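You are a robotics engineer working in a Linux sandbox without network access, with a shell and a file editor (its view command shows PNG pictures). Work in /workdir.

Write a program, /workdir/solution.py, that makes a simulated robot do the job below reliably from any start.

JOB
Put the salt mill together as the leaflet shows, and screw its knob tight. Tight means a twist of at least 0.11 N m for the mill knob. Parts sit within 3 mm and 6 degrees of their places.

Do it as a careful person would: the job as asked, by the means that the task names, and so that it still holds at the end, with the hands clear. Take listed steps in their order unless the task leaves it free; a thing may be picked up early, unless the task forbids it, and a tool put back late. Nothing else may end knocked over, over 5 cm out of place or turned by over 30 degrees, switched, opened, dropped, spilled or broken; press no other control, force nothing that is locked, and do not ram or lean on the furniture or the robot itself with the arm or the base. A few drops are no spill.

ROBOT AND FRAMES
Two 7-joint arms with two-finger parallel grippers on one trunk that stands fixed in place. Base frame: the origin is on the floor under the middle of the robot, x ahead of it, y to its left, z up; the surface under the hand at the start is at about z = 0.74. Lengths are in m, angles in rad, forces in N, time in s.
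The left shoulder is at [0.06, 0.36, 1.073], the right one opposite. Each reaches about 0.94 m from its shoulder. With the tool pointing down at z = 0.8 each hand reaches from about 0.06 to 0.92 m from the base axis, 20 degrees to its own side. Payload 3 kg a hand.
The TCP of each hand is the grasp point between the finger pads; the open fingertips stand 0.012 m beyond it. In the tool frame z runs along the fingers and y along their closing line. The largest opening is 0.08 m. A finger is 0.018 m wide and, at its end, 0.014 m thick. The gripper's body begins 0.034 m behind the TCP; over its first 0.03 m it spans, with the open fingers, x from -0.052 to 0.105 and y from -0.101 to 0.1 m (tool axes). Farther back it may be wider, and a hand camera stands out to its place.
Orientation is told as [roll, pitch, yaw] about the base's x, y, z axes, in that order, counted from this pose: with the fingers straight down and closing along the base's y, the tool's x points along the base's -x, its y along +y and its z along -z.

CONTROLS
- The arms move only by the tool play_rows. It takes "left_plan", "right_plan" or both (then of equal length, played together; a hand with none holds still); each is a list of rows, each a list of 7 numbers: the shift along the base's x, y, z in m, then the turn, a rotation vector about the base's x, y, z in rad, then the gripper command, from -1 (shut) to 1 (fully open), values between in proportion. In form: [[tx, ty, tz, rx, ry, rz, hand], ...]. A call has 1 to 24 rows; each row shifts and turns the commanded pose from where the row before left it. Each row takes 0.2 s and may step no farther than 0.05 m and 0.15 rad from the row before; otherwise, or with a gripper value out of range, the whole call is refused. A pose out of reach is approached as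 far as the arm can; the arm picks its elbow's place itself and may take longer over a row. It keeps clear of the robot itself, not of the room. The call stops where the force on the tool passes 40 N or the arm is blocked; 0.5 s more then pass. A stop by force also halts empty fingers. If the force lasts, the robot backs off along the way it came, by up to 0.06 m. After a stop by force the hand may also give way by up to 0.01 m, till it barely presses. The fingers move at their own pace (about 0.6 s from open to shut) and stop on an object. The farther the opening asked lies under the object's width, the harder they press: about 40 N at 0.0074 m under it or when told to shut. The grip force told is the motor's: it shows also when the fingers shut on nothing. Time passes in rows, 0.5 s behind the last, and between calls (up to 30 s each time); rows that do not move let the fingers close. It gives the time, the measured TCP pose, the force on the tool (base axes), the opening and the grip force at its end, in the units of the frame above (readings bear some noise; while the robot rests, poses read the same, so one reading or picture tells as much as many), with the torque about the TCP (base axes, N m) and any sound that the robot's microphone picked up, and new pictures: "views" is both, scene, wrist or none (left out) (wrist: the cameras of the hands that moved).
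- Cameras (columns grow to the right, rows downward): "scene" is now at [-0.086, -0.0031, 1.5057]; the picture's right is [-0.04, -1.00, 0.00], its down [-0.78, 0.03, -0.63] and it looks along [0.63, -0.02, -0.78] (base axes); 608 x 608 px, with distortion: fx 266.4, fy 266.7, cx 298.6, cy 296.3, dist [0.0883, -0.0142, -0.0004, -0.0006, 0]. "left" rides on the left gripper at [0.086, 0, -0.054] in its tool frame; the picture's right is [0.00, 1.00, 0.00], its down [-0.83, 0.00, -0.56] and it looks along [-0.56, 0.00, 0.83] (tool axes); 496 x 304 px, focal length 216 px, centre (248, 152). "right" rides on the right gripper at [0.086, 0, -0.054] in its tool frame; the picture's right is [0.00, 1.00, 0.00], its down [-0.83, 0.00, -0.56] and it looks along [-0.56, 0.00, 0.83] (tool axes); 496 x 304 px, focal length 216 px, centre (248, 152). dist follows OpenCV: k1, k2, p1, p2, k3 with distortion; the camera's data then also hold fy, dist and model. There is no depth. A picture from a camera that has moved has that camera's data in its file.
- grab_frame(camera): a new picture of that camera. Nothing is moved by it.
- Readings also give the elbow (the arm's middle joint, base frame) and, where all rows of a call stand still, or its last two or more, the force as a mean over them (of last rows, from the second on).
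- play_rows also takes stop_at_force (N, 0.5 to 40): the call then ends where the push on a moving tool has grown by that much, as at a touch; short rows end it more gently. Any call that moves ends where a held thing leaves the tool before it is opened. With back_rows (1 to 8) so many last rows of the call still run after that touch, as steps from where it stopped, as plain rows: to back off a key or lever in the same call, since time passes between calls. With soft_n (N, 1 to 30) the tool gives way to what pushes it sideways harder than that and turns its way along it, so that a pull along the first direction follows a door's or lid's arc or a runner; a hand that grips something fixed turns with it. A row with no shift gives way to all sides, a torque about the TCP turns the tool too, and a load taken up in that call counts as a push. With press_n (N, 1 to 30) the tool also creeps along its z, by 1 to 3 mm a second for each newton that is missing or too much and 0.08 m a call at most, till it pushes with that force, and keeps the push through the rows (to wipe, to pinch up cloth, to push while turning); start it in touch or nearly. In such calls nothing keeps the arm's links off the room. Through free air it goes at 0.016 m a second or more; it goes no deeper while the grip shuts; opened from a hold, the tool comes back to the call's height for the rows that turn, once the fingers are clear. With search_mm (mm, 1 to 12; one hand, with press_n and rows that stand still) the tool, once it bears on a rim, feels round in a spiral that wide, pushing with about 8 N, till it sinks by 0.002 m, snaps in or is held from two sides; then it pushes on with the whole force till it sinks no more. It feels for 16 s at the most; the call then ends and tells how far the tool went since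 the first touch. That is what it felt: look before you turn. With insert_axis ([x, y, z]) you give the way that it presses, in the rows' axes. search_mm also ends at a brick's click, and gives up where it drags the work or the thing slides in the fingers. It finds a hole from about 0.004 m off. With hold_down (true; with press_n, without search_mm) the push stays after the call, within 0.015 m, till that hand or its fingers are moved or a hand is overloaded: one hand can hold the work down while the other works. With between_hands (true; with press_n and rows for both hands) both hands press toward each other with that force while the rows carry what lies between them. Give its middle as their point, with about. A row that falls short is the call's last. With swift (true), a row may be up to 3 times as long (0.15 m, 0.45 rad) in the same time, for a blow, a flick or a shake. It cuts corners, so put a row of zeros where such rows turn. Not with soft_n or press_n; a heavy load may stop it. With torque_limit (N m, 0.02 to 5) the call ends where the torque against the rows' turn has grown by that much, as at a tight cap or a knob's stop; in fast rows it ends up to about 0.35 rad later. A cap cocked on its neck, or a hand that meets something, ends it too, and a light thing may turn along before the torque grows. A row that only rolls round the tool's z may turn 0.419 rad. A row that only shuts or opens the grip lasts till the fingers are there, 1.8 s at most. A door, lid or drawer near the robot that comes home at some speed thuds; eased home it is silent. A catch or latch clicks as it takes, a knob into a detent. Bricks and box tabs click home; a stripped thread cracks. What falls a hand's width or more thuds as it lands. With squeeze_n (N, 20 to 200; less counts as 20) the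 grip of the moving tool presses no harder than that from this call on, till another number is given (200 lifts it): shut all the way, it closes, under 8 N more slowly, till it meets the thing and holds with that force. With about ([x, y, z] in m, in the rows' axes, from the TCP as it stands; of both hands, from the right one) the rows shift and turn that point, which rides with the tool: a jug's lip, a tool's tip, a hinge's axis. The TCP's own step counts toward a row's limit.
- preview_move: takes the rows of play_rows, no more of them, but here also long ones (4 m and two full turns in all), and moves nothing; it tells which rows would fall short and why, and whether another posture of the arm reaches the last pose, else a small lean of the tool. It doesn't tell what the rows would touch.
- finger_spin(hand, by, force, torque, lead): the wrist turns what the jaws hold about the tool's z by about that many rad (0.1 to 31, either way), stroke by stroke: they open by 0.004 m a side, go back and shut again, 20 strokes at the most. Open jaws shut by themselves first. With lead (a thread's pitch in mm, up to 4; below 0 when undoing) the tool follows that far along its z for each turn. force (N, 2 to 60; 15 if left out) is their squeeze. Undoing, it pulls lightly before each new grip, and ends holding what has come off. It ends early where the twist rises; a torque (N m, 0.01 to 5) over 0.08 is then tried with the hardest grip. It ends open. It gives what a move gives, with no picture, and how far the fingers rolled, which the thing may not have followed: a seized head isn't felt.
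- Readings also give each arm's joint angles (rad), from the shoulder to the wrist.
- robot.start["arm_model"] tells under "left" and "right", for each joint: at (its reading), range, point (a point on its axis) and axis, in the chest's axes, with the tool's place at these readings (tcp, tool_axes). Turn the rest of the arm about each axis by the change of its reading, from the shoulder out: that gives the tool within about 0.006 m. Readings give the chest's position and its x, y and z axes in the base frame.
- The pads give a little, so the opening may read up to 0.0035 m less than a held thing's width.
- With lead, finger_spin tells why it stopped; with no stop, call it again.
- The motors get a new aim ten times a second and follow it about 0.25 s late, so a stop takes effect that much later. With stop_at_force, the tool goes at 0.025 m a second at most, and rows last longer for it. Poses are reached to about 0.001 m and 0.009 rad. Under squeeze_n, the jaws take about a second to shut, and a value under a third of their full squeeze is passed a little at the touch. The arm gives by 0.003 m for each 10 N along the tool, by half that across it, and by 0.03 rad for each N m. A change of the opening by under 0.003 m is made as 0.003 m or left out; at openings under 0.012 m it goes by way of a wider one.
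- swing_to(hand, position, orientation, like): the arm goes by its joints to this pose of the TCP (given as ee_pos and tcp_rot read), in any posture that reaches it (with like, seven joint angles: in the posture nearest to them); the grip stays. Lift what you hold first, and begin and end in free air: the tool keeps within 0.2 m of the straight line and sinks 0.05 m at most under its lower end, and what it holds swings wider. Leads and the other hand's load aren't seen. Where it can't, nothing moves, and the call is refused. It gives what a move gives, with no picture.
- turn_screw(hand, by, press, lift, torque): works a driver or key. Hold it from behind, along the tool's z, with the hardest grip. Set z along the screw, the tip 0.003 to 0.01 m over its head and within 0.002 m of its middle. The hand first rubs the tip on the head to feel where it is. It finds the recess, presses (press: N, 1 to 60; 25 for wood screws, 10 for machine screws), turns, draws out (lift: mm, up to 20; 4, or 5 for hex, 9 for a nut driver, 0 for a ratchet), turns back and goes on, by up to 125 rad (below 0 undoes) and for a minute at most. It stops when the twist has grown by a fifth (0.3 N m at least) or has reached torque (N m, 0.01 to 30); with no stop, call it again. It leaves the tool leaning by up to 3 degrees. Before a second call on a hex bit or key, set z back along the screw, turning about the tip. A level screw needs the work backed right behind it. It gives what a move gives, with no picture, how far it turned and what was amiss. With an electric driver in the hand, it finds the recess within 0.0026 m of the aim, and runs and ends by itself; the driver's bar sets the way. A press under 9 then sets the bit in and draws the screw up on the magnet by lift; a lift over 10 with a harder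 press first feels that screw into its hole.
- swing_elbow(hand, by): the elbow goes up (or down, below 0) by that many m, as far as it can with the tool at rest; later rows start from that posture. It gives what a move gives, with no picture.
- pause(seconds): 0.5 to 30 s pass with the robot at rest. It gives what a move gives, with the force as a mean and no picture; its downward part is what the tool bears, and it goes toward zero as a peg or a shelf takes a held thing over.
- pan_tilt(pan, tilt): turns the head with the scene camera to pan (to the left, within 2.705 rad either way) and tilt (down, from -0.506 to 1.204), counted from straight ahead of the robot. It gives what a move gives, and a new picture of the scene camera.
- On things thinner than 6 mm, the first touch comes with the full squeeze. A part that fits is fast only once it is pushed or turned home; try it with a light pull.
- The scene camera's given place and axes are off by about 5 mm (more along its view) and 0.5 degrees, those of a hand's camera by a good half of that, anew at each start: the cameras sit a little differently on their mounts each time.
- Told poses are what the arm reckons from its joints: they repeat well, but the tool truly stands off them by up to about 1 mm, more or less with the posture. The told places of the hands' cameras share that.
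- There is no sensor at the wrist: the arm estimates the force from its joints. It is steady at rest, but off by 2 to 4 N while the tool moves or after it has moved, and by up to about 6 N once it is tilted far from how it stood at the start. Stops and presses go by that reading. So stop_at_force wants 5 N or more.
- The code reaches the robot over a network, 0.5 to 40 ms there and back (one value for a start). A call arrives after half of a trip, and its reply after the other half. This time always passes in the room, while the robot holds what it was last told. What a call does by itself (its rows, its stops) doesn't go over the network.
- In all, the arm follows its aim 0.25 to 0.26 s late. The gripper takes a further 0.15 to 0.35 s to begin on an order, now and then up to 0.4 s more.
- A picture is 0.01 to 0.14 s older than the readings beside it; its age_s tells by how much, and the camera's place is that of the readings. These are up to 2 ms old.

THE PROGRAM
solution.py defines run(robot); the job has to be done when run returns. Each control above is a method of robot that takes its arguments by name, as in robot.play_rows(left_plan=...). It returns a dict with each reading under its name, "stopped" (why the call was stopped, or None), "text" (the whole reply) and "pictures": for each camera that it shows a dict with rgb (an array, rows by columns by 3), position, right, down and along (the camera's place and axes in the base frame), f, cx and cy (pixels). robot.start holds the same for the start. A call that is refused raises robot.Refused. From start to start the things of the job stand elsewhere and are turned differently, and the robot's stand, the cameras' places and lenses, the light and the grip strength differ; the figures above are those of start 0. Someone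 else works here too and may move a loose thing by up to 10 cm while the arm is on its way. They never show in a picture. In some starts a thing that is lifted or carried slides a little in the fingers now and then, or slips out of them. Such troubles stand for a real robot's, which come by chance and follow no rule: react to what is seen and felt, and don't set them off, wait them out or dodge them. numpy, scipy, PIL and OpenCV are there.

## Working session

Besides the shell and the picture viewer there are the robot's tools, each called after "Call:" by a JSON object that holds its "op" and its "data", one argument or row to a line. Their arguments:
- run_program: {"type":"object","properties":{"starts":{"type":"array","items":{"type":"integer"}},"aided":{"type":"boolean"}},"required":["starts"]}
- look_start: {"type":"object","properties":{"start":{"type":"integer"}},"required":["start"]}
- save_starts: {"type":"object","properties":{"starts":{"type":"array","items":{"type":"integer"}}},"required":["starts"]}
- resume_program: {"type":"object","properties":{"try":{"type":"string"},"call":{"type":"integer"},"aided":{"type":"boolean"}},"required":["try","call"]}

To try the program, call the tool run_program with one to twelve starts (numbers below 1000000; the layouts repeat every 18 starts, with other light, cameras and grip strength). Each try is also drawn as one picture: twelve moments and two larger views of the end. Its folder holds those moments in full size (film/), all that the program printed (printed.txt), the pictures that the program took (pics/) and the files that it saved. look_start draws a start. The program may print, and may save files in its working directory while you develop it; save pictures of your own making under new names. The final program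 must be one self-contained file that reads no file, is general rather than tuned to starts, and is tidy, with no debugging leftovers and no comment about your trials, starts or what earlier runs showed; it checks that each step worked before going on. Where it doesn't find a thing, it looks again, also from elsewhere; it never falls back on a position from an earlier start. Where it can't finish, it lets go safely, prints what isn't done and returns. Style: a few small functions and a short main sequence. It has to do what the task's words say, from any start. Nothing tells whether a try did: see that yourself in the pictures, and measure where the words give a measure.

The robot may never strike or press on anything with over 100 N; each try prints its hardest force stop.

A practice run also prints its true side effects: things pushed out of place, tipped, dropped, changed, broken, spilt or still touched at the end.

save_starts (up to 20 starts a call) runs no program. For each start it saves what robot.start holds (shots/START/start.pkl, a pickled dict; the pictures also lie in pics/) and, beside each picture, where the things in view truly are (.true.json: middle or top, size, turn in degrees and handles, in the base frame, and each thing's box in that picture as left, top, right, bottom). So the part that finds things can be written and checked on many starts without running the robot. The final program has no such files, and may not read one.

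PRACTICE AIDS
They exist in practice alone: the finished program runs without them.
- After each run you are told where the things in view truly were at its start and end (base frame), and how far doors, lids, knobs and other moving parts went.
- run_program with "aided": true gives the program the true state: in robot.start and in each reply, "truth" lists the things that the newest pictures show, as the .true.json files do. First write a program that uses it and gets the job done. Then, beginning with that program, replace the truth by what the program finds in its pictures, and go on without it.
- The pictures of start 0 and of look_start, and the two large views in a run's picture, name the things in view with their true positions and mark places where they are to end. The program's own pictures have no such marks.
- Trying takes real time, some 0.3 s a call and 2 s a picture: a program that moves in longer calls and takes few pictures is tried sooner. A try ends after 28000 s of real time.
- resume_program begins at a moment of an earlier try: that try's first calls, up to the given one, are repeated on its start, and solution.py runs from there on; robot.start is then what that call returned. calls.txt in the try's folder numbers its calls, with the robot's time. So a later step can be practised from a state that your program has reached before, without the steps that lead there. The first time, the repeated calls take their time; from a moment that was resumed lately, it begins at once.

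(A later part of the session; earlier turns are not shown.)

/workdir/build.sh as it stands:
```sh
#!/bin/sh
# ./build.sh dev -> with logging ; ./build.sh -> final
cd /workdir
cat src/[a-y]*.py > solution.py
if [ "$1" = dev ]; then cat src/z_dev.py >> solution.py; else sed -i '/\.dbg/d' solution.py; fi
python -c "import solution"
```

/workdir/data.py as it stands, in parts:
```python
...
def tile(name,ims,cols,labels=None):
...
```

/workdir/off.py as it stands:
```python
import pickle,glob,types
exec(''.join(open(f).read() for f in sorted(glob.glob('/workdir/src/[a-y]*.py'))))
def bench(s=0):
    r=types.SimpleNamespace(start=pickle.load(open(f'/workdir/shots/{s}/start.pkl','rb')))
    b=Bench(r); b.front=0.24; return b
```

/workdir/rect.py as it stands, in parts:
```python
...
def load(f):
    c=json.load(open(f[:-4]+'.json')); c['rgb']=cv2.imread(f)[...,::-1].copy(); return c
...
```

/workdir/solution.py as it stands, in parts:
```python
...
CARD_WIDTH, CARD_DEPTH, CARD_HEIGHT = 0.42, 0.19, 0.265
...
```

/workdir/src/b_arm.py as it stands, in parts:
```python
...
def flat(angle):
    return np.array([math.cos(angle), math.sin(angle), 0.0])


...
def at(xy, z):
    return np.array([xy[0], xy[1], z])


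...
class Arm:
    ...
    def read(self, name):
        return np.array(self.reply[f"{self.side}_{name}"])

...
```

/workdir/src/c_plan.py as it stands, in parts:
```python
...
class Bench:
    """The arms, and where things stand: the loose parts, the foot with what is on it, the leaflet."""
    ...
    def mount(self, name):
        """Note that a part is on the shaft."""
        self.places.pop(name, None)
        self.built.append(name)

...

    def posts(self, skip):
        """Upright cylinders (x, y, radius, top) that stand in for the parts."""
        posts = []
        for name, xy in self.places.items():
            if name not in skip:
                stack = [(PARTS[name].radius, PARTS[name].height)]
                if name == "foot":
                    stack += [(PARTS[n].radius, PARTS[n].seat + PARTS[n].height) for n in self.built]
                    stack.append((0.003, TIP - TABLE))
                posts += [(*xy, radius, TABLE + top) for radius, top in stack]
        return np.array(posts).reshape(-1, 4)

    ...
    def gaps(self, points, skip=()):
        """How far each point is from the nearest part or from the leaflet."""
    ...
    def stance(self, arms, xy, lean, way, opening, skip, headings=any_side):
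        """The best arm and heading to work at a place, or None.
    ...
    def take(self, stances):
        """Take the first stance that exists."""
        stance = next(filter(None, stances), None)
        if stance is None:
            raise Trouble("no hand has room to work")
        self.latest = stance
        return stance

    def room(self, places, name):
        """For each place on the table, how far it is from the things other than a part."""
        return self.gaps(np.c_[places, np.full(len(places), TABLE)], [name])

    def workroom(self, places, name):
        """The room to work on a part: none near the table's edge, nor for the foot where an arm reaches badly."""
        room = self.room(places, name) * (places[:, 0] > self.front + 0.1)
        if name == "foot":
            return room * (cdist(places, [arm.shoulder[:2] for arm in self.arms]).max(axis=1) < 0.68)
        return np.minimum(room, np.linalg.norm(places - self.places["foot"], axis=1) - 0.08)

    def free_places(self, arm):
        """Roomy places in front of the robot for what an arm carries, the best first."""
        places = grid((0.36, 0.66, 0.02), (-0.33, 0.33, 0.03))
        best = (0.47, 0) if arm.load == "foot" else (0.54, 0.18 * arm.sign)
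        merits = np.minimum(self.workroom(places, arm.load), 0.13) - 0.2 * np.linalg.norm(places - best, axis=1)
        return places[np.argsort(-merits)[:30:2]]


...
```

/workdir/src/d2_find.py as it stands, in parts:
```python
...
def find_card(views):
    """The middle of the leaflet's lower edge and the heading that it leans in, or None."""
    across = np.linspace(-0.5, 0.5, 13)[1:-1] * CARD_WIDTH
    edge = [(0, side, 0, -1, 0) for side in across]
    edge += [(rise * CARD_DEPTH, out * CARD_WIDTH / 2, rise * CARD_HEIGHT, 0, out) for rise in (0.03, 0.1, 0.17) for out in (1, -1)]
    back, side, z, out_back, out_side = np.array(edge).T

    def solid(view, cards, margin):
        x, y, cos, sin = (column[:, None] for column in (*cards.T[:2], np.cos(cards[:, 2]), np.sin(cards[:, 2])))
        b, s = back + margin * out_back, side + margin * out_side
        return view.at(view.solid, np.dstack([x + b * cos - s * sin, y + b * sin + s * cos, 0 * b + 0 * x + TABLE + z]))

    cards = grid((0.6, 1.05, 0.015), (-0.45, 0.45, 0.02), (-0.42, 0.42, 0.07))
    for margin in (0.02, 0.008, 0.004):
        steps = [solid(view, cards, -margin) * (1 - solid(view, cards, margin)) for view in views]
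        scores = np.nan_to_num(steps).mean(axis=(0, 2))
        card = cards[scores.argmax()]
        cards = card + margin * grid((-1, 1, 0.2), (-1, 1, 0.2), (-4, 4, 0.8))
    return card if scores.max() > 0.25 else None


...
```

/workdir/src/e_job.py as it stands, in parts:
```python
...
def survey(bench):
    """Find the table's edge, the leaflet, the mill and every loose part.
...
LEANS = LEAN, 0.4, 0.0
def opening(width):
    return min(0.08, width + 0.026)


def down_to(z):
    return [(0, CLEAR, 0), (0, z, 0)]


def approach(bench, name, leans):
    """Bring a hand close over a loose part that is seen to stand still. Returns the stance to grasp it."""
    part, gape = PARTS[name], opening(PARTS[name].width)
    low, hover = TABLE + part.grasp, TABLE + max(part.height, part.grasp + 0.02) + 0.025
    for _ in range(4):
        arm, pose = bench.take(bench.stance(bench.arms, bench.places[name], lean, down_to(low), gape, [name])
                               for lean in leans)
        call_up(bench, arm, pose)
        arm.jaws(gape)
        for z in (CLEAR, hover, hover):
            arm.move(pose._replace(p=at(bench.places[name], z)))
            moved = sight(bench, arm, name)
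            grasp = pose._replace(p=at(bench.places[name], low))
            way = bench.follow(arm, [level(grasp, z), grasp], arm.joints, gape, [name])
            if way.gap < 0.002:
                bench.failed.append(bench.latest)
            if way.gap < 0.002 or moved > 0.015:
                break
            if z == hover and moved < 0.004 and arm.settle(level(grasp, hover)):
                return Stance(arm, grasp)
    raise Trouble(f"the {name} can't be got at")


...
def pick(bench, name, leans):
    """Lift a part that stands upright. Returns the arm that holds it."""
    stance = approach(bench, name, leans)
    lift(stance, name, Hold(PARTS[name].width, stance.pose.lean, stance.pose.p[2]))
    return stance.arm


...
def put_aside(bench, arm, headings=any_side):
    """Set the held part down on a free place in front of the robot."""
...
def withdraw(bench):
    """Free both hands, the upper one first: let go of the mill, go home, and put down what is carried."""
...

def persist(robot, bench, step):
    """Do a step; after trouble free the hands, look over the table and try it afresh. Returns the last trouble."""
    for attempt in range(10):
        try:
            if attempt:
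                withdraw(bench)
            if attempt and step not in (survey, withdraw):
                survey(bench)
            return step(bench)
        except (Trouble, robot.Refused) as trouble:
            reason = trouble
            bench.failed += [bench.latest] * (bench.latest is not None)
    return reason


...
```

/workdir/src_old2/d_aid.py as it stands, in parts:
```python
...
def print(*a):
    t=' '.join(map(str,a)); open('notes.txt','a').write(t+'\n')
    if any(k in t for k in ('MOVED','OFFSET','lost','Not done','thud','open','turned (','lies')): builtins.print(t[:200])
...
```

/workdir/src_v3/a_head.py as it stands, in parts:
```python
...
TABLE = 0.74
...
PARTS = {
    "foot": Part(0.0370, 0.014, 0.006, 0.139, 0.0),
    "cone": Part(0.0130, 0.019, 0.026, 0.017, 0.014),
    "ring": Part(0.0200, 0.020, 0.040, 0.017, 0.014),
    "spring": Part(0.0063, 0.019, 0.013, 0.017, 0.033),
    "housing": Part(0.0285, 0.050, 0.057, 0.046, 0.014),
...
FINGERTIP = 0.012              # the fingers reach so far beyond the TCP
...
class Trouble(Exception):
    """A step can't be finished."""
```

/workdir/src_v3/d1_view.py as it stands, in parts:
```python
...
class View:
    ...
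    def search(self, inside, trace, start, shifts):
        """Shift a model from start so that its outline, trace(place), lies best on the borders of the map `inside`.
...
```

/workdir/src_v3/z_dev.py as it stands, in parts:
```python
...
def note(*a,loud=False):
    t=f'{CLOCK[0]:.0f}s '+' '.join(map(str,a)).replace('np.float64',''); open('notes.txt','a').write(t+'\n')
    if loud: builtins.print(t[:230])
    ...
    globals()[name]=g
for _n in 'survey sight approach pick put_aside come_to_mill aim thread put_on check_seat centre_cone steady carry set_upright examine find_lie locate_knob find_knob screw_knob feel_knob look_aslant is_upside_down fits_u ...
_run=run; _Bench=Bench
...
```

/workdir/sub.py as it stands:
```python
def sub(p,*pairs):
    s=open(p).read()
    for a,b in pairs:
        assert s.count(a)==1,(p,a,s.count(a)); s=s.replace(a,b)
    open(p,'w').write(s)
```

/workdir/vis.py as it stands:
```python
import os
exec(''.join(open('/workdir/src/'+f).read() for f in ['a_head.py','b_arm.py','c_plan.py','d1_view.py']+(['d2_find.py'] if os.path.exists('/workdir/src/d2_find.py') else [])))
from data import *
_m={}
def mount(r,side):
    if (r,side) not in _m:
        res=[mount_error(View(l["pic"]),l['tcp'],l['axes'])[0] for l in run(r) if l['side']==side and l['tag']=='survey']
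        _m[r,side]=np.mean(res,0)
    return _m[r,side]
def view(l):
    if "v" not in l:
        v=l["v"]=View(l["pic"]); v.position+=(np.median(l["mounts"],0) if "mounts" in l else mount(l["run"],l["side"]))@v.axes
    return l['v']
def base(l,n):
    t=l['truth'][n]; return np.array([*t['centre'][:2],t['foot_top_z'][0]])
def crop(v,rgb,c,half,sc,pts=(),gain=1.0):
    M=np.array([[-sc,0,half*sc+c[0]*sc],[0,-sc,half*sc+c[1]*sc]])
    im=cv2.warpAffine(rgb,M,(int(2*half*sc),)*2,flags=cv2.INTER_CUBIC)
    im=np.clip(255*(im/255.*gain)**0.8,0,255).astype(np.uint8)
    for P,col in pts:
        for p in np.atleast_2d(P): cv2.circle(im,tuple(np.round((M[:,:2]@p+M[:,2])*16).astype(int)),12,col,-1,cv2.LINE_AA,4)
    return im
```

```bash
cd /workdir && ls shots | tr '\n' ' '; ls shots/0 shots/0/pics; python - <<'EOF'
import json,glob
for s in range(18):
    T={}
    for f in glob.glob(f'/workdir/shots/{s}/pics/*.true.json'):
        d=json.load(open(f)); d=d if isinstance(d,list) else d.get('things',d)
        for x in d: T[x['name']]=x
    print(s,len(T),[ (n.split()[-1],x['centre'][:2]) for n,x in T.items() if n in('mill foot','salt mill leaflet')])
EOF
grep -h "find_card\|find_front" runs/047_*/notes.txt | cut -c1-80 | head -8; cat t_first.py
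```

```text
0 1 10 11 12 13 14 15 16 17 2 3 4 5 6 7 8 9 shots/0:
pics
start.pkl

shots/0/pics:
000_left.json
000_left.png
000_left.true.json
000_right.json
000_right.png
000_right.true.json
000_scene.json
000_scene.png
000_scene.true.json
0 10 [('foot', [0.678, -0.086]), ('leaflet', [0.919, -0.015])]
1 9 [('foot', [0.752, -0.099])]
2 10 [('foot', [0.662, -0.186]), ('leaflet', [0.88, -0.01])]
3 9 [('foot', [0.617, -0.142])]
4 10 [('foot', [0.73, 0.169]), ('leaflet', [0.911, -0.127])]
5 10 [('foot', [0.697, -0.199]), ('leaflet', [0.896, -0.12])]
6 9 [('foot', [0.561, 0.017])]
7 9 [('foot', [0.595, -0.153])]
8 9 [('foot', [0.551, -0.178])]
9 10 [('foot', [0.418, 0.052]), ('leaflet', [0.899, -0.061])]
10 10 [('foot', [0.615, 0.029]), ('leaflet', [0.919, -0.061])]
11 10 [('foot', [0.663, -0.042]), ('leaflet', [0.974, -0.045])]
12 10 [('foot', [0.487, -0.225]), ('leaflet', [0.932, -0.24])]
13 9 [('foot', [0.596, -0.119])]
14 9 [('foot', [0.544, 0.117])]
15 9 [('foot', [0.774, 0.163])]
16 9 [('foot', [0.572, 0.18])]
17 10 [('foot', [0.765, -0.317]), ('leaflet', [0.889, -0.026])]
28s   [3] find_card  -> [ 0.8762 -0.0484  0.0412]  | [0.663, -0.042] z0.74 t0 y-
28s   [3] find_front  -> 0.2850  | [0.663, -0.042] z0.74 t0 y-111.0
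408s   [41] find_card  -> [ 0.8754 -0.05    0.0444]  | [0.46, -0.002] z0.74 t0 y
408s   [41] find_front  -> 0.2850  | [0.46, -0.002] z0.74 t0 y-119.0
27s   [3] find_card  -> [ 0.8374 -0.2348  0.    ]  | [0.487, -0.225] z0.74 t0 y-
27s   [3] find_front  -> 0.2350  | [0.487, -0.225] z0.74 t0 y-163.0
29s   [3] find_card  -> [ 0.8376 -0.1028 -0.0096]  | [0.596, -0.119] z0.74 t0 y9
29s   [3] find_front  -> 0.2350  | [0.596, -0.119] z0.74 t0 y99.0
from vis import *
exec(open('/workdir/off.py').read())
from data import run
import time,collections
from multiprocessing import Pool
B=bench(0)
def one(r):
    L=run(r)
    if len(L)<4 or L[3]['tag']!='survey' or 'mounts' not in L[0] or not L[3]['truth']: return '',[]
    V=[view(l) for l in L[:4]]; T=L[3]['truth']; B.places={}; B.card,B.front=find_card(V),find_front(V); t0=time.time()
    miss=find_parts(B,V); err={n:1e3*math.dist(xy,T[n]['centre'][:2]) for n,xy in B.places.items() if n in T}
    seats=[(l['name'],find_seat(view(l),l['name'],np.array(l['truth']['foot']['centre'][:2]))) for l in L if l['tag']=='check_seat' and l['name']=='plate']
    return f"{r[:3]}_{r.split('start')[1]} {miss or ''} {max(err.values()):.0f} {time.time()-t0:.0f}s;",seats
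res=Pool(2).map(one,RUNS); print(*[r[0] for r in res if r[0]]); print([None if s is None else round(1e3*s,1) for r in res for n,s in r[1]])
```

```bash
cd /workdir && cat > t_mc.py <<'EOF'
import os; os.environ['OMP_NUM_THREADS']='1'; os.environ['OPENBLAS_NUM_THREADS']='1'
from off import *
import json,re,sys,time
from multiprocessing import Pool
CARD={};FRONT={}
for f in glob.glob('runs/0[2-9]*/notes.txt'):
    s=int(re.search(r'start(\d+)',f)[1])%18; t=open(f).read()
    m=re.search(r'find_card  -> \[(.*?)\]',t); k=re.search(r'find_front  -> ([\d.]+)',t)
    if m and k: CARD[s]=np.array(m[1].split(),float); FRONT[s]=float(k[1])
def layout(s):
    T={}
    for f in glob.glob(f'shots/{s}/pics/*.true.json'):
        d=json.load(open(f)); d=d if isinstance(d,list) else d.get('things',d)
        for x in d: T[x['name'].split()[-1]]=x
    if s not in CARD:
        c=T.get('leaflet',{'centre':[.92,-.08]})['centre']; CARD[s]=np.array([c[0]-.095,c[1],0]); FRONT[s]=.28
    return {n:np.array(T[n]['centre'][:2]) for n in PARTS}
def one(seed):
    rnd=np.random.default_rng(seed); s=seed%18; b=bench(s); b.places=layout(s); b.card,b.front=CARD[s],FRONT[s]
    names=list(PARTS); k=rnd.integers(0,9); n=names[k]
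    if k and b.workroom(b.places['foot'][None],'foot')<.1:
        a=b.arms[0]; a.load='foot'; b.places['foot']=b.free_places(a)[0]; a.load=None
    for m in names[1:k]: b.mount(m)
    for _ in range(50):
        xy=b.places[n]+rnd.uniform(.04,.1)*flat(rnd.uniform(0,6.3))[:2]
        if b.room(xy[None],n)[0]>PARTS[n].radius+.01 and xy[0]<.88: break
    b.places[n]=xy; p=PARTS[n]
    ok=next((i for i,l in enumerate(LEANS) if b.stance(b.arms,xy,l,down_to(TABLE+p.grasp),opening(p.width),[n])),-1)
    if ok<0:
        near=sorted((round(math.dist(xy,q)-PARTS[m].radius-p.radius,3),m) for m,q in b.places.items() if m!=n)[:2]
        print(seed,s,n,xy.round(3),near,'card',round(b.gaps(at(xy,TABLE)[None],list(PARTS))[0],3),flush=True)
    return ok
if __name__=='__main__':
    import collections; print(collections.Counter(Pool(2).map(one,range(int(sys.argv[1])))))
EOF
time python t_mc.py 540
```

```text
411 15 cone [ 0.847 -0.081] [(0.017, 'head'), (0.089, 'spring')] card 0.024
Counter({0: 532, 1: 7, -1: 1})
real	2m28.666s
user	4m50.565s
sys	0m0.387s
```

```bash
cd /workdir && python - <<'EOF'
from sub import sub
sub('src/d2_find.py',
('''    edge += [(rise * CARD_DEPTH, out * CARD_WIDTH / 2, rise * CARD_HEIGHT, 0, out) for rise in (0.03, 0.1, 0.17) for out in (1, -1)]
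''','''    edge += [(rise * CARD_DEPTH, out * CARD_WIDTH / 2, rise * CARD_HEIGHT, 0, out)
             for rise in (0.03, 0.1, 0.17) for out in (1, -1)]
'''))
EOF
./build.sh; awk 'length>120' solution.py; wc -l solution.py; cp solution.py /tmp/final_a.py
```

```text
1329 solution.py
```

Call:
{"op": "run_program", "data": {
  "starts": [128,129,130,131,132,133,134,135,136,137,138,139]
}}

```text
start 128: the program ran to its end; ended at 723 s after 436 calls; force stops 0; side effects: none; picture: runs/049_start128/film.png
truly, at the start (base frame, m): mill foot middle [0.662, -0.186, 0.821], turned -41.0 degrees; grinding cone middle [0.598, -0.061, 0.749], turned 8.0 degrees; grinding ring middle [0.46, -0.157, 0.75], turned 132.0 degrees; mill spring middle [0.698, -0.032, 0.749], turned 143.0 degrees; mill housing middle [0.717, -0.344, 0.765], turned 54.0 degrees; clear barrel middle [0.723, 0.098, 0.77], turned -86.0 degrees; barrel plate middle [0.578, -0.444, 0.747], turned 17.0 degrees; mill head middle [0.618, 0.113, 0.753], turned 86.0 degrees; mill knob middle [0.575, -0.271, 0.749], turned 125.0 degrees; salt mill leaflet middle [0.88, -0.01, 0.873], turned -95.0 degrees
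truly, at the end (base frame, m): mill foot middle [0.46, -0.002, 0.821], turned -8.0 degrees; grinding cone middle [0.46, -0.001, 0.763], turned -6.0 degrees; grinding ring middle [0.46, -0.001, 0.764], turned 130.0 degrees; mill housing middle [0.461, -0.002, 0.779], turned 65.0 degrees; clear barrel middle [0.461, -0.002, 0.827], turned -91.0 degrees; barrel plate middle [0.461, -0.002, 0.858], turned 23.0 degrees; mill head middle [0.461, -0.002, 0.879], turned 84.0 degrees; mill knob middle [0.46, -0.002, 0.901], turned 83.0 degrees; pourer block middle [0.555, 0.78, 0.751], turned -90.0 degrees

start 129: the program ran to its end; ended at 705 s after 431 calls; force stops 0; side effects: none; picture: runs/049_start129/film.png
truly, at the start (base frame, m): mill foot middle [0.617, -0.142, 0.821], turned 7.0 degrees; grinding cone middle [0.593, 0.157, 0.749], turned 98.0 degrees; grinding ring middle [0.695, -0.056, 0.75], turned -69.0 degrees; mill spring middle [0.749, -0.149, 0.749], turned -148.0 degrees; mill housing middle [0.442, -0.038, 0.765], turned -135.0 degrees; clear barrel middle [0.618, 0.071, 0.77], turned 111.0 degrees; barrel plate middle [0.676, -0.388, 0.747], turned -57.0 degrees; mill head middle [0.578, 0.311, 0.753], turned -31.0 degrees; mill knob middle [0.563, -0.037, 0.749], turned 42.0 degrees
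truly, at the end (base frame, m): mill foot middle [0.44, 0.12, 0.821], turned 14.0 degrees; grinding cone middle [0.439, 0.12, 0.763], turned 104.0 degrees; grinding ring middle [0.439, 0.121, 0.764], turned -27.0 degrees; mill housing middle [0.44, 0.12, 0.779], turned -133.0 degrees; clear barrel middle [0.44, 0.12, 0.827], turned 111.0 degrees; barrel plate middle [0.44, 0.12, 0.858], turned -44.0 degrees; mill head middle [0.44, 0.12, 0.879], turned -22.0 degrees; mill knob middle [0.44, 0.12, 0.901], turned -7.0 degrees

start 130: the program ran to its end; ended at 743 s after 439 calls; force stops 0; side effects: none; picture: runs/049_start130/film.png
truly, at the start (base frame, m): mill foot middle [0.73, 0.169, 0.821], turned -18.0 degrees; grinding cone middle [0.652, -0.09, 0.749], turned 136.0 degrees; grinding ring middle [0.496, -0.202, 0.75], turned -136.0 degrees; mill spring middle [0.758, 0.009, 0.749], turned 93.0 degrees; mill housing middle [0.601, -0.284, 0.765], turned 147.0 degrees; clear barrel middle [0.614, -0.186, 0.77], turned -76.0 degrees; barrel plate middle [0.773, -0.423, 0.747], turned -46.0 degrees; mill head middle [0.466, 0.035, 0.753], turned -95.0 degrees; mill knob middle [0.687, -0.296, 0.749], turned -120.0 degrees
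truly, at the end (base frame, m): mill foot middle [0.36, -0.088, 0.821], turned -39.0 degrees; grinding ring middle [0.36, -0.089, 0.764], turned -141.0 degrees; mill housing middle [0.361, -0.089, 0.779], turned -179.0 degrees; clear barrel middle [0.361, -0.089, 0.827], turned -81.0 degrees; barrel plate middle [0.36, -0.089, 0.858], turned 46.0 degrees; mill head middle [0.361, -0.089, 0.879], turned -97.0 degrees; mill knob middle [0.36, -0.088, 0.901], turned -128.0 degrees

start 131: the program ran to its end; ended at 770 s after 465 calls; force stops 0; side effects: none; picture: runs/049_start131/film.png
truly, at the start (base frame, m): mill foot middle [0.697, -0.2, 0.821], turned -94.0 degrees; grinding cone middle [0.739, 0.313, 0.749], turned -64.0 degrees; grinding ring middle [0.47, -0.219, 0.75], turned -25.0 degrees; mill spring middle [0.57, -0.125, 0.749], turned -1.0 degrees; mill housing middle [0.719, -0.324, 0.765], turned -122.0 degrees; clear barrel middle [0.728, -0.083, 0.77], turned 121.0 degrees; barrel plate middle [0.87, -0.44, 0.747], turned -173.0 degrees; mill head middle [0.733, 0.119, 0.753], turned 3.0 degrees; mill knob middle [0.622, -0.269, 0.749], turned 15.0 degrees
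truly, at the end (base frame, m): mill foot middle [0.461, 0.0, 0.821], turned -54.0 degrees; grinding ring middle [0.461, -0.001, 0.764], turned -31.0 degrees; mill spring middle [0.461, 0.001, 0.782], turned 16.0 degrees; mill housing middle [0.461, -0.001, 0.779], turned -98.0 degrees; clear barrel middle [0.461, 0.0, 0.827], turned 126.0 degrees; barrel plate middle [0.462, 0.0, 0.858], turned -113.0 degrees; mill head middle [0.462, -0.001, 0.879], turned -4.0 degrees; mill knob middle [0.461, 0.0, 0.901], turned -19.0 degrees

start 132: the program ran to its end; ended at 743 s after 439 calls; force stops 0; side effects: none; picture: runs/049_start132/film.png
truly, at the start (base frame, m): mill foot middle [0.561, 0.017, 0.821], turned 25.0 degrees; grinding cone middle [0.817, 0.229, 0.749], turned -19.0 degrees; grinding ring middle [0.614, -0.167, 0.75], turned 76.0 degrees; mill spring middle [0.647, -0.263, 0.749], turned -81.0 degrees; mill housing middle [0.724, -0.061, 0.765], turned 59.0 degrees; clear barrel middle [0.717, 0.036, 0.77], turned 75.0 degrees; barrel plate middle [0.737, -0.39, 0.747], turned -69.0 degrees; mill head middle [0.558, 0.201, 0.753], turned -59.0 degrees; mill knob middle [0.647, -0.305, 0.749], turned 49.0 degrees
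truly, at the end (base frame, m): mill foot middle [0.561, 0.014, 0.821], turned 26.0 degrees; grinding cone middle [0.56, 0.014, 0.763], turned -61.0 degrees; grinding ring middle [0.56, 0.015, 0.764], turned 97.0 degrees; mill housing middle [0.562, 0.014, 0.779], turned 76.0 degrees; clear barrel middle [0.562, 0.015, 0.827], turned 69.0 degrees; barrel plate middle [0.561, 0.015, 0.858], turned -42.0 degrees; mill head middle [0.561, 0.014, 0.879], turned -57.0 degrees; mill knob middle [0.561, 0.014, 0.901], turned 3.0 degrees

start 133: the program ran to its end; ended at 1029 s after 697 calls; force stops 0; side effects: none; picture: runs/049_start133/film.png
truly, at the start (base frame, m): mill foot middle [0.595, -0.153, 0.821], turned -15.0 degrees; grinding cone middle [0.756, -0.081, 0.749], turned 171.0 degrees; grinding ring middle [0.762, 0.053, 0.75], turned 17.0 degrees; mill spring middle [0.796, 0.183, 0.749], turned -102.0 degrees; mill housing middle [0.856, -0.372, 0.765], turned 58.0 degrees; clear barrel middle [0.858, 0.102, 0.77], turned 58.0 degrees; barrel plate middle [0.716, -0.252, 0.747], turned -89.0 degrees; mill head middle [0.664, 0.002, 0.753], turned -49.0 degrees; mill knob middle [0.723, -0.366, 0.749], turned -10.0 degrees; salt mill leaflet middle [1.026, -0.087, 0.873], turned -90.0 degrees
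truly, at the end (base frame, m): mill foot middle [0.534, -0.087, 0.821], turned -12.0 degrees; mill housing middle [0.535, -0.088, 0.779], turned 96.0 degrees; clear barrel middle [0.534, -0.087, 0.827], turned 59.0 degrees; barrel plate middle [0.534, -0.087, 0.858], turned -83.0 degrees; mill head middle [0.534, -0.088, 0.879], turned -46.0 degrees; mill knob middle [0.512, -0.046, 0.753], turned -137.0 degrees
Stopped, as no hand has room to work. Not done: fit the knob.

start 134: the program ran to its end; ended at 734 s after 440 calls; force stops 0; side effects: none; picture: runs/049_start134/film.png
truly, at the start (base frame, m): mill foot middle [0.551, -0.178, 0.821], turned -143.0 degrees; grinding cone middle [0.662, -0.04, 0.749], turned -16.0 degrees; grinding ring middle [0.691, -0.103, 0.75], turned -37.0 degrees; mill spring middle [0.668, 0.187, 0.749], turned 59.0 degrees; mill housing middle [0.702, -0.421, 0.765], turned -5.0 degrees; clear barrel middle [0.59, 0.07, 0.77], turned 167.0 degrees; barrel plate middle [0.709, -0.222, 0.747], turned 106.0 degrees; mill head middle [0.523, -0.042, 0.753], turned 50.0 degrees; mill knob middle [0.573, -0.327, 0.749], turned -16.0 degrees; salt mill leaflet middle [0.909, -0.126, 0.873], turned -96.0 degrees
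truly, at the end (base frame, m): mill foot middle [0.402, 0.06, 0.821], turned -128.0 degrees; grinding cone middle [0.402, 0.059, 0.763], turned 54.0 degrees; grinding ring middle [0.402, 0.059, 0.764], turned 11.0 degrees; mill housing middle [0.402, 0.059, 0.779], turned 3.0 degrees; clear barrel middle [0.402, 0.06, 0.827], turned 162.0 degrees; barrel plate middle [0.402, 0.06, 0.858], turned 158.0 degrees; mill head middle [0.402, 0.059, 0.879], turned 55.0 degrees; mill knob middle [0.402, 0.06, 0.901], turned -57.0 degrees

start 135: the program ran to its end; ended at 734 s after 451 calls; force stops 0; side effects: none; picture: runs/049_start135/film.png
truly, at the start (base frame, m): mill foot middle [0.418, 0.052, 0.821], turned 39.0 degrees; grinding cone middle [0.67, 0.201, 0.749], turned -147.0 degrees; grinding ring middle [0.536, 0.023, 0.75], turned 23.0 degrees; mill spring middle [0.62, -0.138, 0.749], turned -168.0 degrees; mill housing middle [0.656, -0.425, 0.765], turned -132.0 degrees; clear barrel middle [0.563, -0.071, 0.77], turned 90.0 degrees; barrel plate middle [0.712, -0.312, 0.747], turned 131.0 degrees; mill head middle [0.657, -0.057, 0.753], turned 119.0 degrees; mill knob middle [0.536, -0.316, 0.749], turned 10.0 degrees
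truly, at the end (base frame, m): mill foot middle [0.42, 0.053, 0.821], turned 47.0 degrees; grinding cone middle [0.42, 0.053, 0.763], turned -133.0 degrees; grinding ring middle [0.42, 0.053, 0.764], turned 28.0 degrees; mill housing middle [0.421, 0.054, 0.779], turned -136.0 degrees; clear barrel middle [0.421, 0.054, 0.827], turned 90.0 degrees; barrel plate middle [0.42, 0.054, 0.858], turned 146.0 degrees; mill head middle [0.42, 0.054, 0.879], turned 127.0 degrees; mill knob middle [0.42, 0.053, 0.901], turned -28.0 degrees

start 136: the program ran to its end; ended at 748 s after 452 calls; force stops 0; side effects: none; picture: runs/049_start136/film.png
truly, at the start (base frame, m): mill foot middle [0.615, 0.029, 0.821], turned 0.0 degrees; grinding cone middle [0.535, -0.024, 0.749], turned 56.0 degrees; grinding ring middle [0.629, -0.126, 0.75], turned -52.0 degrees; mill spring middle [0.627, 0.192, 0.749], turned -73.0 degrees; mill housing middle [0.735, -0.185, 0.765], turned -4.0 degrees; clear barrel middle [0.734, 0.026, 0.77], turned 68.0 degrees; barrel plate middle [0.621, -0.373, 0.747], turned 104.0 degrees; mill head middle [0.756, 0.251, 0.753], turned 105.0 degrees; mill knob middle [0.574, -0.279, 0.749], turned -118.0 degrees
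truly, at the end (base frame, m): mill foot middle [0.401, 0.03, 0.821], turned 15.0 degrees; grinding cone middle [0.401, 0.029, 0.763], turned 105.0 degrees; grinding ring middle [0.401, 0.03, 0.764], turned -70.0 degrees; mill housing middle [0.401, 0.03, 0.779], turned 32.0 degrees; clear barrel middle [0.401, 0.03, 0.827], turned 21.0 degrees; barrel plate middle [0.401, 0.03, 0.858], turned 111.0 degrees; mill head middle [0.401, 0.03, 0.879], turned 55.0 degrees; mill knob middle [0.401, 0.03, 0.901], turned -163.0 degrees

start 137: the program ran to its end; ended at 719 s after 433 calls; force stops 0; side effects: none; picture: runs/049_start137/film.png
truly, at the start (base frame, m): mill foot middle [0.663, -0.042, 0.821], turned -111.0 degrees; grinding cone middle [0.771, 0.167, 0.749], turned 49.0 degrees; grinding ring middle [0.449, -0.171, 0.75], turned 78.0 degrees; mill spring middle [0.781, -0.011, 0.749], turned 108.0 degrees; mill housing middle [0.745, -0.25, 0.765], turned 92.0 degrees; clear barrel middle [0.571, 0.188, 0.77], turned 96.0 degrees; barrel plate middle [0.691, -0.415, 0.747], turned -73.0 degrees; mill head middle [0.688, 0.07, 0.753], turned 55.0 degrees; mill knob middle [0.542, -0.143, 0.749], turned 84.0 degrees
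truly, at the end (base frame, m): mill foot middle [0.459, -0.001, 0.821], turned -118.0 degrees; grinding ring middle [0.459, -0.002, 0.764], turned 79.0 degrees; mill housing middle [0.459, -0.001, 0.779], turned 110.0 degrees; clear barrel middle [0.46, -0.001, 0.827], turned 104.0 degrees; barrel plate middle [0.459, -0.001, 0.858], turned -70.0 degrees; mill head middle [0.459, -0.001, 0.879], turned 53.0 degrees; mill knob middle [0.459, -0.001, 0.901], turned 34.0 degrees

start 138: the program ran to its end; ended at 941 s after 575 calls; force stops 0; side effects: none; picture: runs/049_start138/film.png
truly, at the start (base frame, m): mill foot middle [0.487, -0.225, 0.821], turned -163.0 degrees; grinding cone middle [0.616, -0.306, 0.749], turned -134.0 degrees; grinding ring middle [0.758, -0.365, 0.75], turned 135.0 degrees; mill spring middle [0.75, 0.101, 0.749], turned -156.0 degrees; mill housing middle [0.773, -0.191, 0.765], turned 106.0 degrees; clear barrel middle [0.692, -0.203, 0.77], turned 93.0 degrees; barrel plate middle [0.495, -0.433, 0.747], turned 68.0 degrees; mill head middle [0.701, -0.037, 0.753], turned -134.0 degrees; mill knob middle [0.735, -0.523, 0.749], turned -126.0 degrees
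truly, at the end (base frame, m): mill foot middle [0.459, -0.003, 0.821], turned -157.0 degrees; grinding cone middle [0.458, -0.002, 0.763], turned -155.0 degrees; grinding ring middle [0.459, -0.002, 0.764], turned -168.0 degrees; mill housing middle [0.459, -0.002, 0.779], turned 114.0 degrees; clear barrel middle [0.459, -0.001, 0.827], turned 92.0 degrees; barrel plate middle [0.459, -0.002, 0.858], turned 70.0 degrees; mill head middle [0.459, -0.002, 0.879], turned -120.0 degrees; mill knob middle [0.459, -0.003, 0.901], turned -101.0 degrees

start 139: the program ran to its end; ended at 771 s after 465 calls; force stops 0; side effects: none; picture: runs/049_start139/film.png
truly, at the start (base frame, m): mill foot middle [0.596, -0.119, 0.821], turned 99.0 degrees; grinding cone middle [0.747, 0.062, 0.749], turned 10.0 degrees; grinding ring middle [0.449, -0.004, 0.75], turned 86.0 degrees; mill spring middle [0.511, 0.125, 0.749], turned 161.0 degrees; mill housing middle [0.621, -0.377, 0.765], turned 133.0 degrees; clear barrel middle [0.722, -0.139, 0.77], turned 114.0 degrees; barrel plate middle [0.634, 0.063, 0.747], turned -153.0 degrees; mill head middle [0.823, 0.199, 0.753], turned 147.0 degrees; mill knob middle [0.534, -0.251, 0.749], turned 26.0 degrees
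truly, at the end (base frame, m): mill foot middle [0.363, 0.121, 0.821], turned 107.0 degrees; grinding cone middle [0.363, 0.121, 0.763], turned 107.0 degrees; grinding ring middle [0.362, 0.12, 0.764], turned 127.0 degrees; mill housing middle [0.363, 0.122, 0.779], turned 134.0 degrees; clear barrel middle [0.363, 0.122, 0.827], turned 139.0 degrees; barrel plate middle [0.364, 0.121, 0.858], turned 164.0 degrees; mill head middle [0.363, 0.121, 0.879], turned 37.0 degrees; mill knob middle [0.363, 0.121, 0.901], turned -22.0 degrees
```

```bash
cd /workdir && cp solution.py final_a.py; rm -rf src_v3; cp -r src src_v3; ls runs/049_start133/pics | grep png | tr '\n' ' ' | cut -c1-1500; head -3 runs/049_start133/calls.txt; grep -v "play_rows$\|pause$\|grab_frame$" runs/049_start13[38]/calls.txt | head -30
```

```text
000_left.png 000_right.png 000_scene.png 006_left.png 011_left.png 017_right.png 022_right.png 030_left.png 034_left.png 057_left.png 062_left.png 068_right.png 073_right.png 079_right.png 083_right.png 100_right.png 103_right.png 107_right.png 119_right.png 147_right.png 150_right.png 167_right.png 170_right.png 173_right.png 185_right.png 193_left.png 197_left.png 213_left.png 216_left.png 219_left.png 231_left.png 239_right.png 242_right.png 259_right.png 262_right.png 265_right.png 278_right.png 287_left.png 290_left.png 296_left.png 299_left.png 315_left.png 319_left.png 322_left.png 333_left.png 342_right.png 345_right.png 354_right.png 357_right.png 360_right.png 371_right.png 379_left.png 382_left.png 396_left.png 399_left.png 402_left.png 411_left.png 419_right.png 422_right.png 443_left.png 447_left.png 452_right.png 456_right.png 462_right.png 484_right.png 507_right.png 532_left.png 538_left.png 542_left.png 562_left.png 566_left.png 572_right.png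 576_right.png 583_left.png 587_left.png 592_right.png 597_right.png 604_left.png 608_left.png 613_right.png 617_right.png 625_left.png 629_left.png 634_right.png 638_right.png 643_left.png 649_left.png 653_left.png 658_right.png 663_right.png 667_right.png 675_left.png 679_left.png 684_right.png 688_right.png 695_left.png 699_left.png 705_right.png 709_right.png 716_left.png 720_left.png 725_right.png 729_right.png 737_left.png 741_left.png 746_right.png 750_right.png 
1 2.9 s play_rows
2 6.7 s play_rows
3 7.4 s play_rows
runs/049_start138/calls.txt:551 814.7 s finger_spin
runs/049_start138/calls.txt:552 877.8 s finger_spin
runs/049_start138/calls.txt:553 903.5 s finger_spin
```

View /workdir/runs/049_start133/film.png

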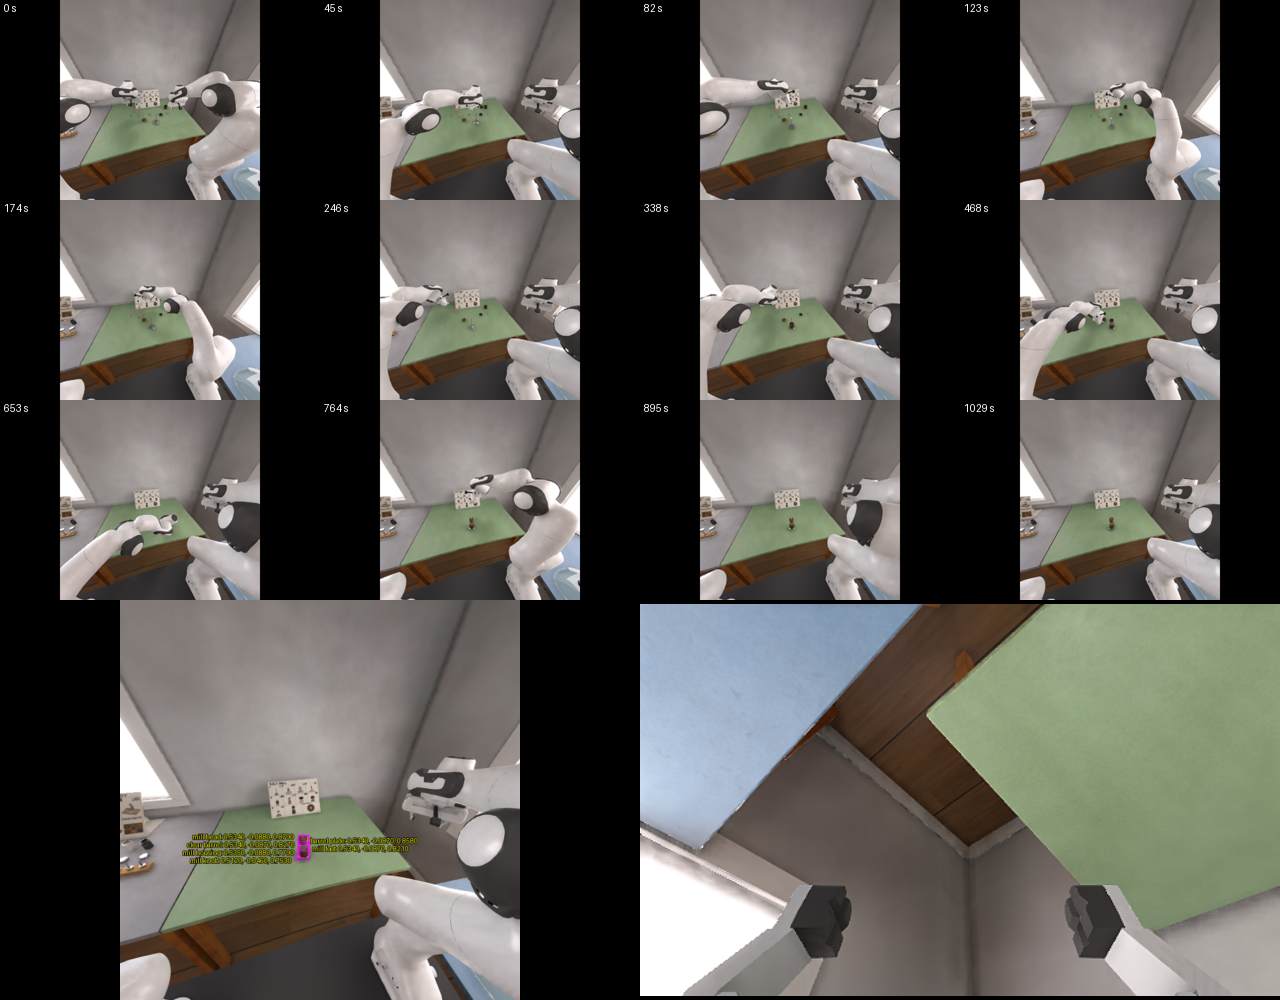

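```bash
cd /workdir && python - <<'EOF'
from data import *
ids=['419_right','422_right','452_right','462_right','484_right','507_right','532_left','538_left','542_left','562_left','566_left','572_right']
tile('/tmp/a.png',[cv2.resize(cv2.imread(f'runs/049_start133/pics/{i}.png')[...,::-1],None,fx=.8,fy=.8,interpolation=cv2.INTER_AREA) for i in ids],3,ids)
import json
for i in ids: print(i,np.round(json.load(open(f'runs/049_start133/pics/{i}.json')).get('position'),3))
EOF
grep -n grab runs/049_start133/calls.txt | sed -n 50,70p | tr '\n' ' '
```

```text
419_right [ 0.717 -0.34   1.084]
422_right [ 0.717 -0.343  0.901]
452_right [ 0.601 -0.319  1.194]
462_right [ 0.704 -0.304  0.9  ]
484_right [ 0.519 -0.309  0.901]
507_right [ 0.518 -0.297  0.9  ]
532_left [0.517 0.182 0.901]
538_left [0.518 0.188 1.084]
542_left [0.517 0.188 0.902]
562_left [0.6   0.139 1.194]
566_left [ 0.601 -0.13   1.194]
572_right [ 0.599 -0.319  1.193]
341:341 458.5 s grab_frame 354:354 473.3 s grab_frame 357:357 475.7 s grab_frame 360:360 477.9 s grab_frame 369:369 487.8 s grab_frame 376:376 500.4 s grab_frame 379:379 503.0 s grab_frame 399:399 528.6 s grab_frame 403:403 532.9 s grab_frame 408:408 543.5 s grab_frame 412:412 547.9 s grab_frame 417:417 557.2 s grab_frame 438:438 599.5 s grab_frame 460:460 632.6 s grab_frame 484:484 676.3 s grab_frame 490:490 684.6 s grab_frame 493:493 687.2 s grab_frame 513:513 712.9 s grab_frame 517:517 717.2 s grab_frame 522:522 727.4 s grab_frame 526:526 731.7 s grab_frame 
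```

View /tmp/a.png

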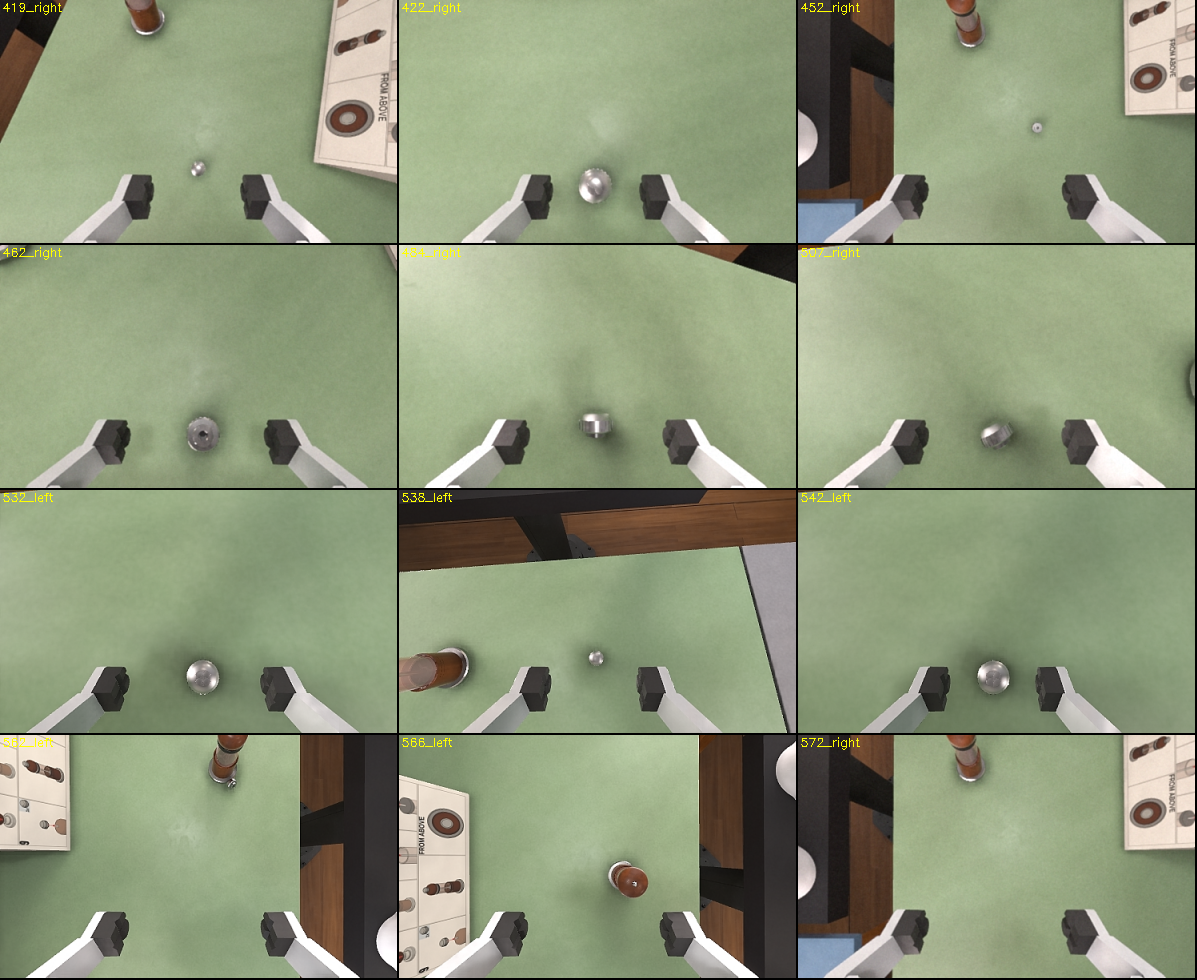

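```bash
cd /workdir && python - <<'EOF'
from sub import sub
sub('src/a_head.py',('''    """A step can't be finished."""
''','''    """A step can't be finished."""


class Cramped(Trouble):
    """There is no room for a hand."""
'''))
sub('src/c_plan.py',('raise Trouble("no hand has room to work")','raise Cramped("no hand has room to work")'),
('''    def posts(self, skip):''','''    def grasp_height(self, name):
        """The TCP's height to grasp a part on the table; the foot is taken by its shaft, over what is built on it."""
        tops = [PARTS[other].seat + PARTS[other].height for other in self.built if name == "foot"]
        return TABLE + max(PARTS[name].grasp, max(tops, default=0) + FINGERTIP + 0.003)

    def posts(self, skip):'''))
sub('src/e_job.py',
('''    part, gape = PARTS[name], opening(PARTS[name].width)
    low, hover = TABLE + part.grasp, TABLE + max(part.height, part.grasp + 0.02) + 0.025
''','''    low, gape = bench.grasp_height(name), opening(PARTS[name].width)
    hover = max(TABLE + PARTS[name].height, low + 0.02) + 0.025
'''),
('''def persist(robot, bench, step):''','''def make_way(bench):
    """Move away whatever crowds the part in question, or the mill, the most."""
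    sites = [name for name in (bench.current, "foot") if name in bench.places]
    neighbours = [(math.dist(bench.places[site], xy), name) for site in sites
                  for name, xy in bench.places.items() if name not in (site, bench.current)]
    distance, nearest = min(neighbours, default=(1.0, None))
    if distance < 0.13:
        put_aside(bench, pick(bench, nearest, LEANS[::-1] if nearest == "foot" else LEANS))


def persist(robot, bench, step):'''),
('''    for attempt in range(10):
        try:
            if attempt:
                withdraw(bench)
            if attempt and step not in (survey, withdraw):
                survey(bench)
''','''    reason = None
    for _ in range(10):
        try:
            if reason:
                withdraw(bench)
            if reason and step not in (survey, withdraw):
                survey(bench)
                if isinstance(reason, Cramped):
                    make_way(bench)
'''))
EOF
sed -i 's/withdraw choose/withdraw make_way choose/' src/z_dev.py
sed -n 494,512p runs/049_start133/calls.txt | tr '\n' ';'
cat > body_res.py <<'EOF'
def _run(robot):
    bench=Bench(robot); bench.built=list(PARTS)[1:-1]; bench.current='knob'
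    for a in bench.arms: a.heading=a.home.heading
    for step in (survey,partial(fit_part,name='knob'),withdraw): note('=== result',persist(robot,bench,step),loud=True)
EOF
./dbg.sh body_res.py
```

```text
494 688.0 s play_rows;495 688.7 s play_rows;496 689.5 s play_rows;497 690.2 s play_rows;498 692.7 s play_rows;499 693.4 s play_rows;500 694.1 s play_rows;501 694.8 s play_rows;502 695.5 s play_rows;503 697.6 s play_rows;504 698.6 s pause;505 700.2 s play_rows;506 701.0 s play_rows;507 702.1 s play_rows;508 703.2 s play_rows;509 706.9 s play_rows;510 710.7 s play_rows;511 711.8 s play_rows;512 712.8 s pause;
```

Call:
{"op": "resume_program", "data": {
  "try": "049_start133",
  "call": 509,
  "aided": true
}}

```text
start 133: the program ran to its end; ended at 955 s after 157 calls; force stops 0; side effects: none; picture: runs/050_start133/film.png
truly, at the start (base frame, m): mill foot middle [0.595, -0.153, 0.821], turned -15.0 degrees; grinding cone middle [0.756, -0.081, 0.749], turned 171.0 degrees; grinding ring middle [0.762, 0.053, 0.75], turned 17.0 degrees; mill spring middle [0.796, 0.183, 0.749], turned -102.0 degrees; mill housing middle [0.856, -0.372, 0.765], turned 58.0 degrees; clear barrel middle [0.858, 0.102, 0.77], turned 58.0 degrees; barrel plate middle [0.716, -0.252, 0.747], turned -89.0 degrees; mill head middle [0.664, 0.002, 0.753], turned -49.0 degrees; mill knob middle [0.723, -0.366, 0.749], turned -10.0 degrees; salt mill leaflet middle [1.026, -0.087, 0.873], turned -90.0 degrees
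truly, at the end (base frame, m): mill foot middle [0.534, -0.087, 0.821], turned -12.0 degrees; mill housing middle [0.535, -0.088, 0.779], turned 96.0 degrees; clear barrel middle [0.534, -0.087, 0.827], turned 59.0 degrees; barrel plate middle [0.534, -0.087, 0.858], turned -83.0 degrees; mill head middle [0.534, -0.088, 0.879], turned -46.0 degrees; mill knob middle [0.512, -0.046, 0.753], turned -137.0 degrees
727s [2] TROUBLE in [('survey', '')] Trouble("the right camera doesn't make out its fingers")
752s [5] TROUBLE in [('survey', '')] Trouble("the right camera doesn't make out its fingers")
778s [8] TROUBLE in [('survey', '')] Trouble("the right camera doesn't make out its fingers")
803s [11] TROUBLE in [('survey', '')] Trouble("the right camera doesn't make out its fingers")
827s [14] TROUBLE in [('survey', '')] Trouble("the right camera doesn't make out its fingers")
852s [17] TROUBLE in [('survey', '')] Trouble("the right camera doesn't make out its fingers")
877s [20] TROUBLE in [('survey', '')] Trouble("the right camera doesn't make out its fingers")
903s [23] TROUBLE in [('survey', '')] Trouble("the right camera doesn't make out its fingers")
930s [26] TROUBLE in [('survey', '')] Trouble("the right camera doesn't make out its fingers")
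955s [29] TROUBLE in [('survey', '')] Trouble("the right camera doesn't make out its fingers")
955s === result the right camera doesn't make out its fingers
955s [29] TROUBLE in [('put_on', 'knob'), ('set_upright', 'knob'), ('examine', 'knob')] KeyError('knob')
Traceback (most recent call last):
  File "solution.py", line 1414, in run
    try: _run(Spy(robot))
         ~~~~^^^^^^^^^^^^
  File "solution.py", line 1420, in _run
    for step in (survey,partial(fit_part,name='knob'),withdraw): note('=== result',persist(robot,bench,step),loud=True)
                                                                                   ~~~~~~~^^^^^^^^^^^^^^^^^^
  File "solution.py", line 1338, in persist
    return step(bench)
  File "solution.py", line 1294, in fit_part
    put_on(bench, name)
    ~~~~~~^^^^^^^^^^^^^
  File "solution.py", line 1394, in g
    r=f(*a,**k); t=TRUTH.get(n or (arm and arm.load) or 'foot')
  File "solution.py", line 1178, in put_on
    set_upright(bench, name)
    ~~~~~~~~~~~^^^^^^^^^^^^^
  File "solution.py", line 1394, in g
    r=f(*a,**k); t=TRUTH.get(n or (arm and arm.load) or 'foot')
  File "solution.py", line 1107, in set_upright
    top = examine(bench, name, top)
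  File "solution.py", line 1394, in g
    r=f(*a,**k); t=TRUTH.get(n or (arm and arm.load) or 'foot')
  File "solution.py", line 1038, in examine
    xy = bench.places[name]
         ~~~~~~~~~~~~^^^^^^
KeyError: 'knob'

end 30 pictures {'cone': (0.754, 0), 'spring': (0.773, 0), 'knob': (0.733, 114)}
```

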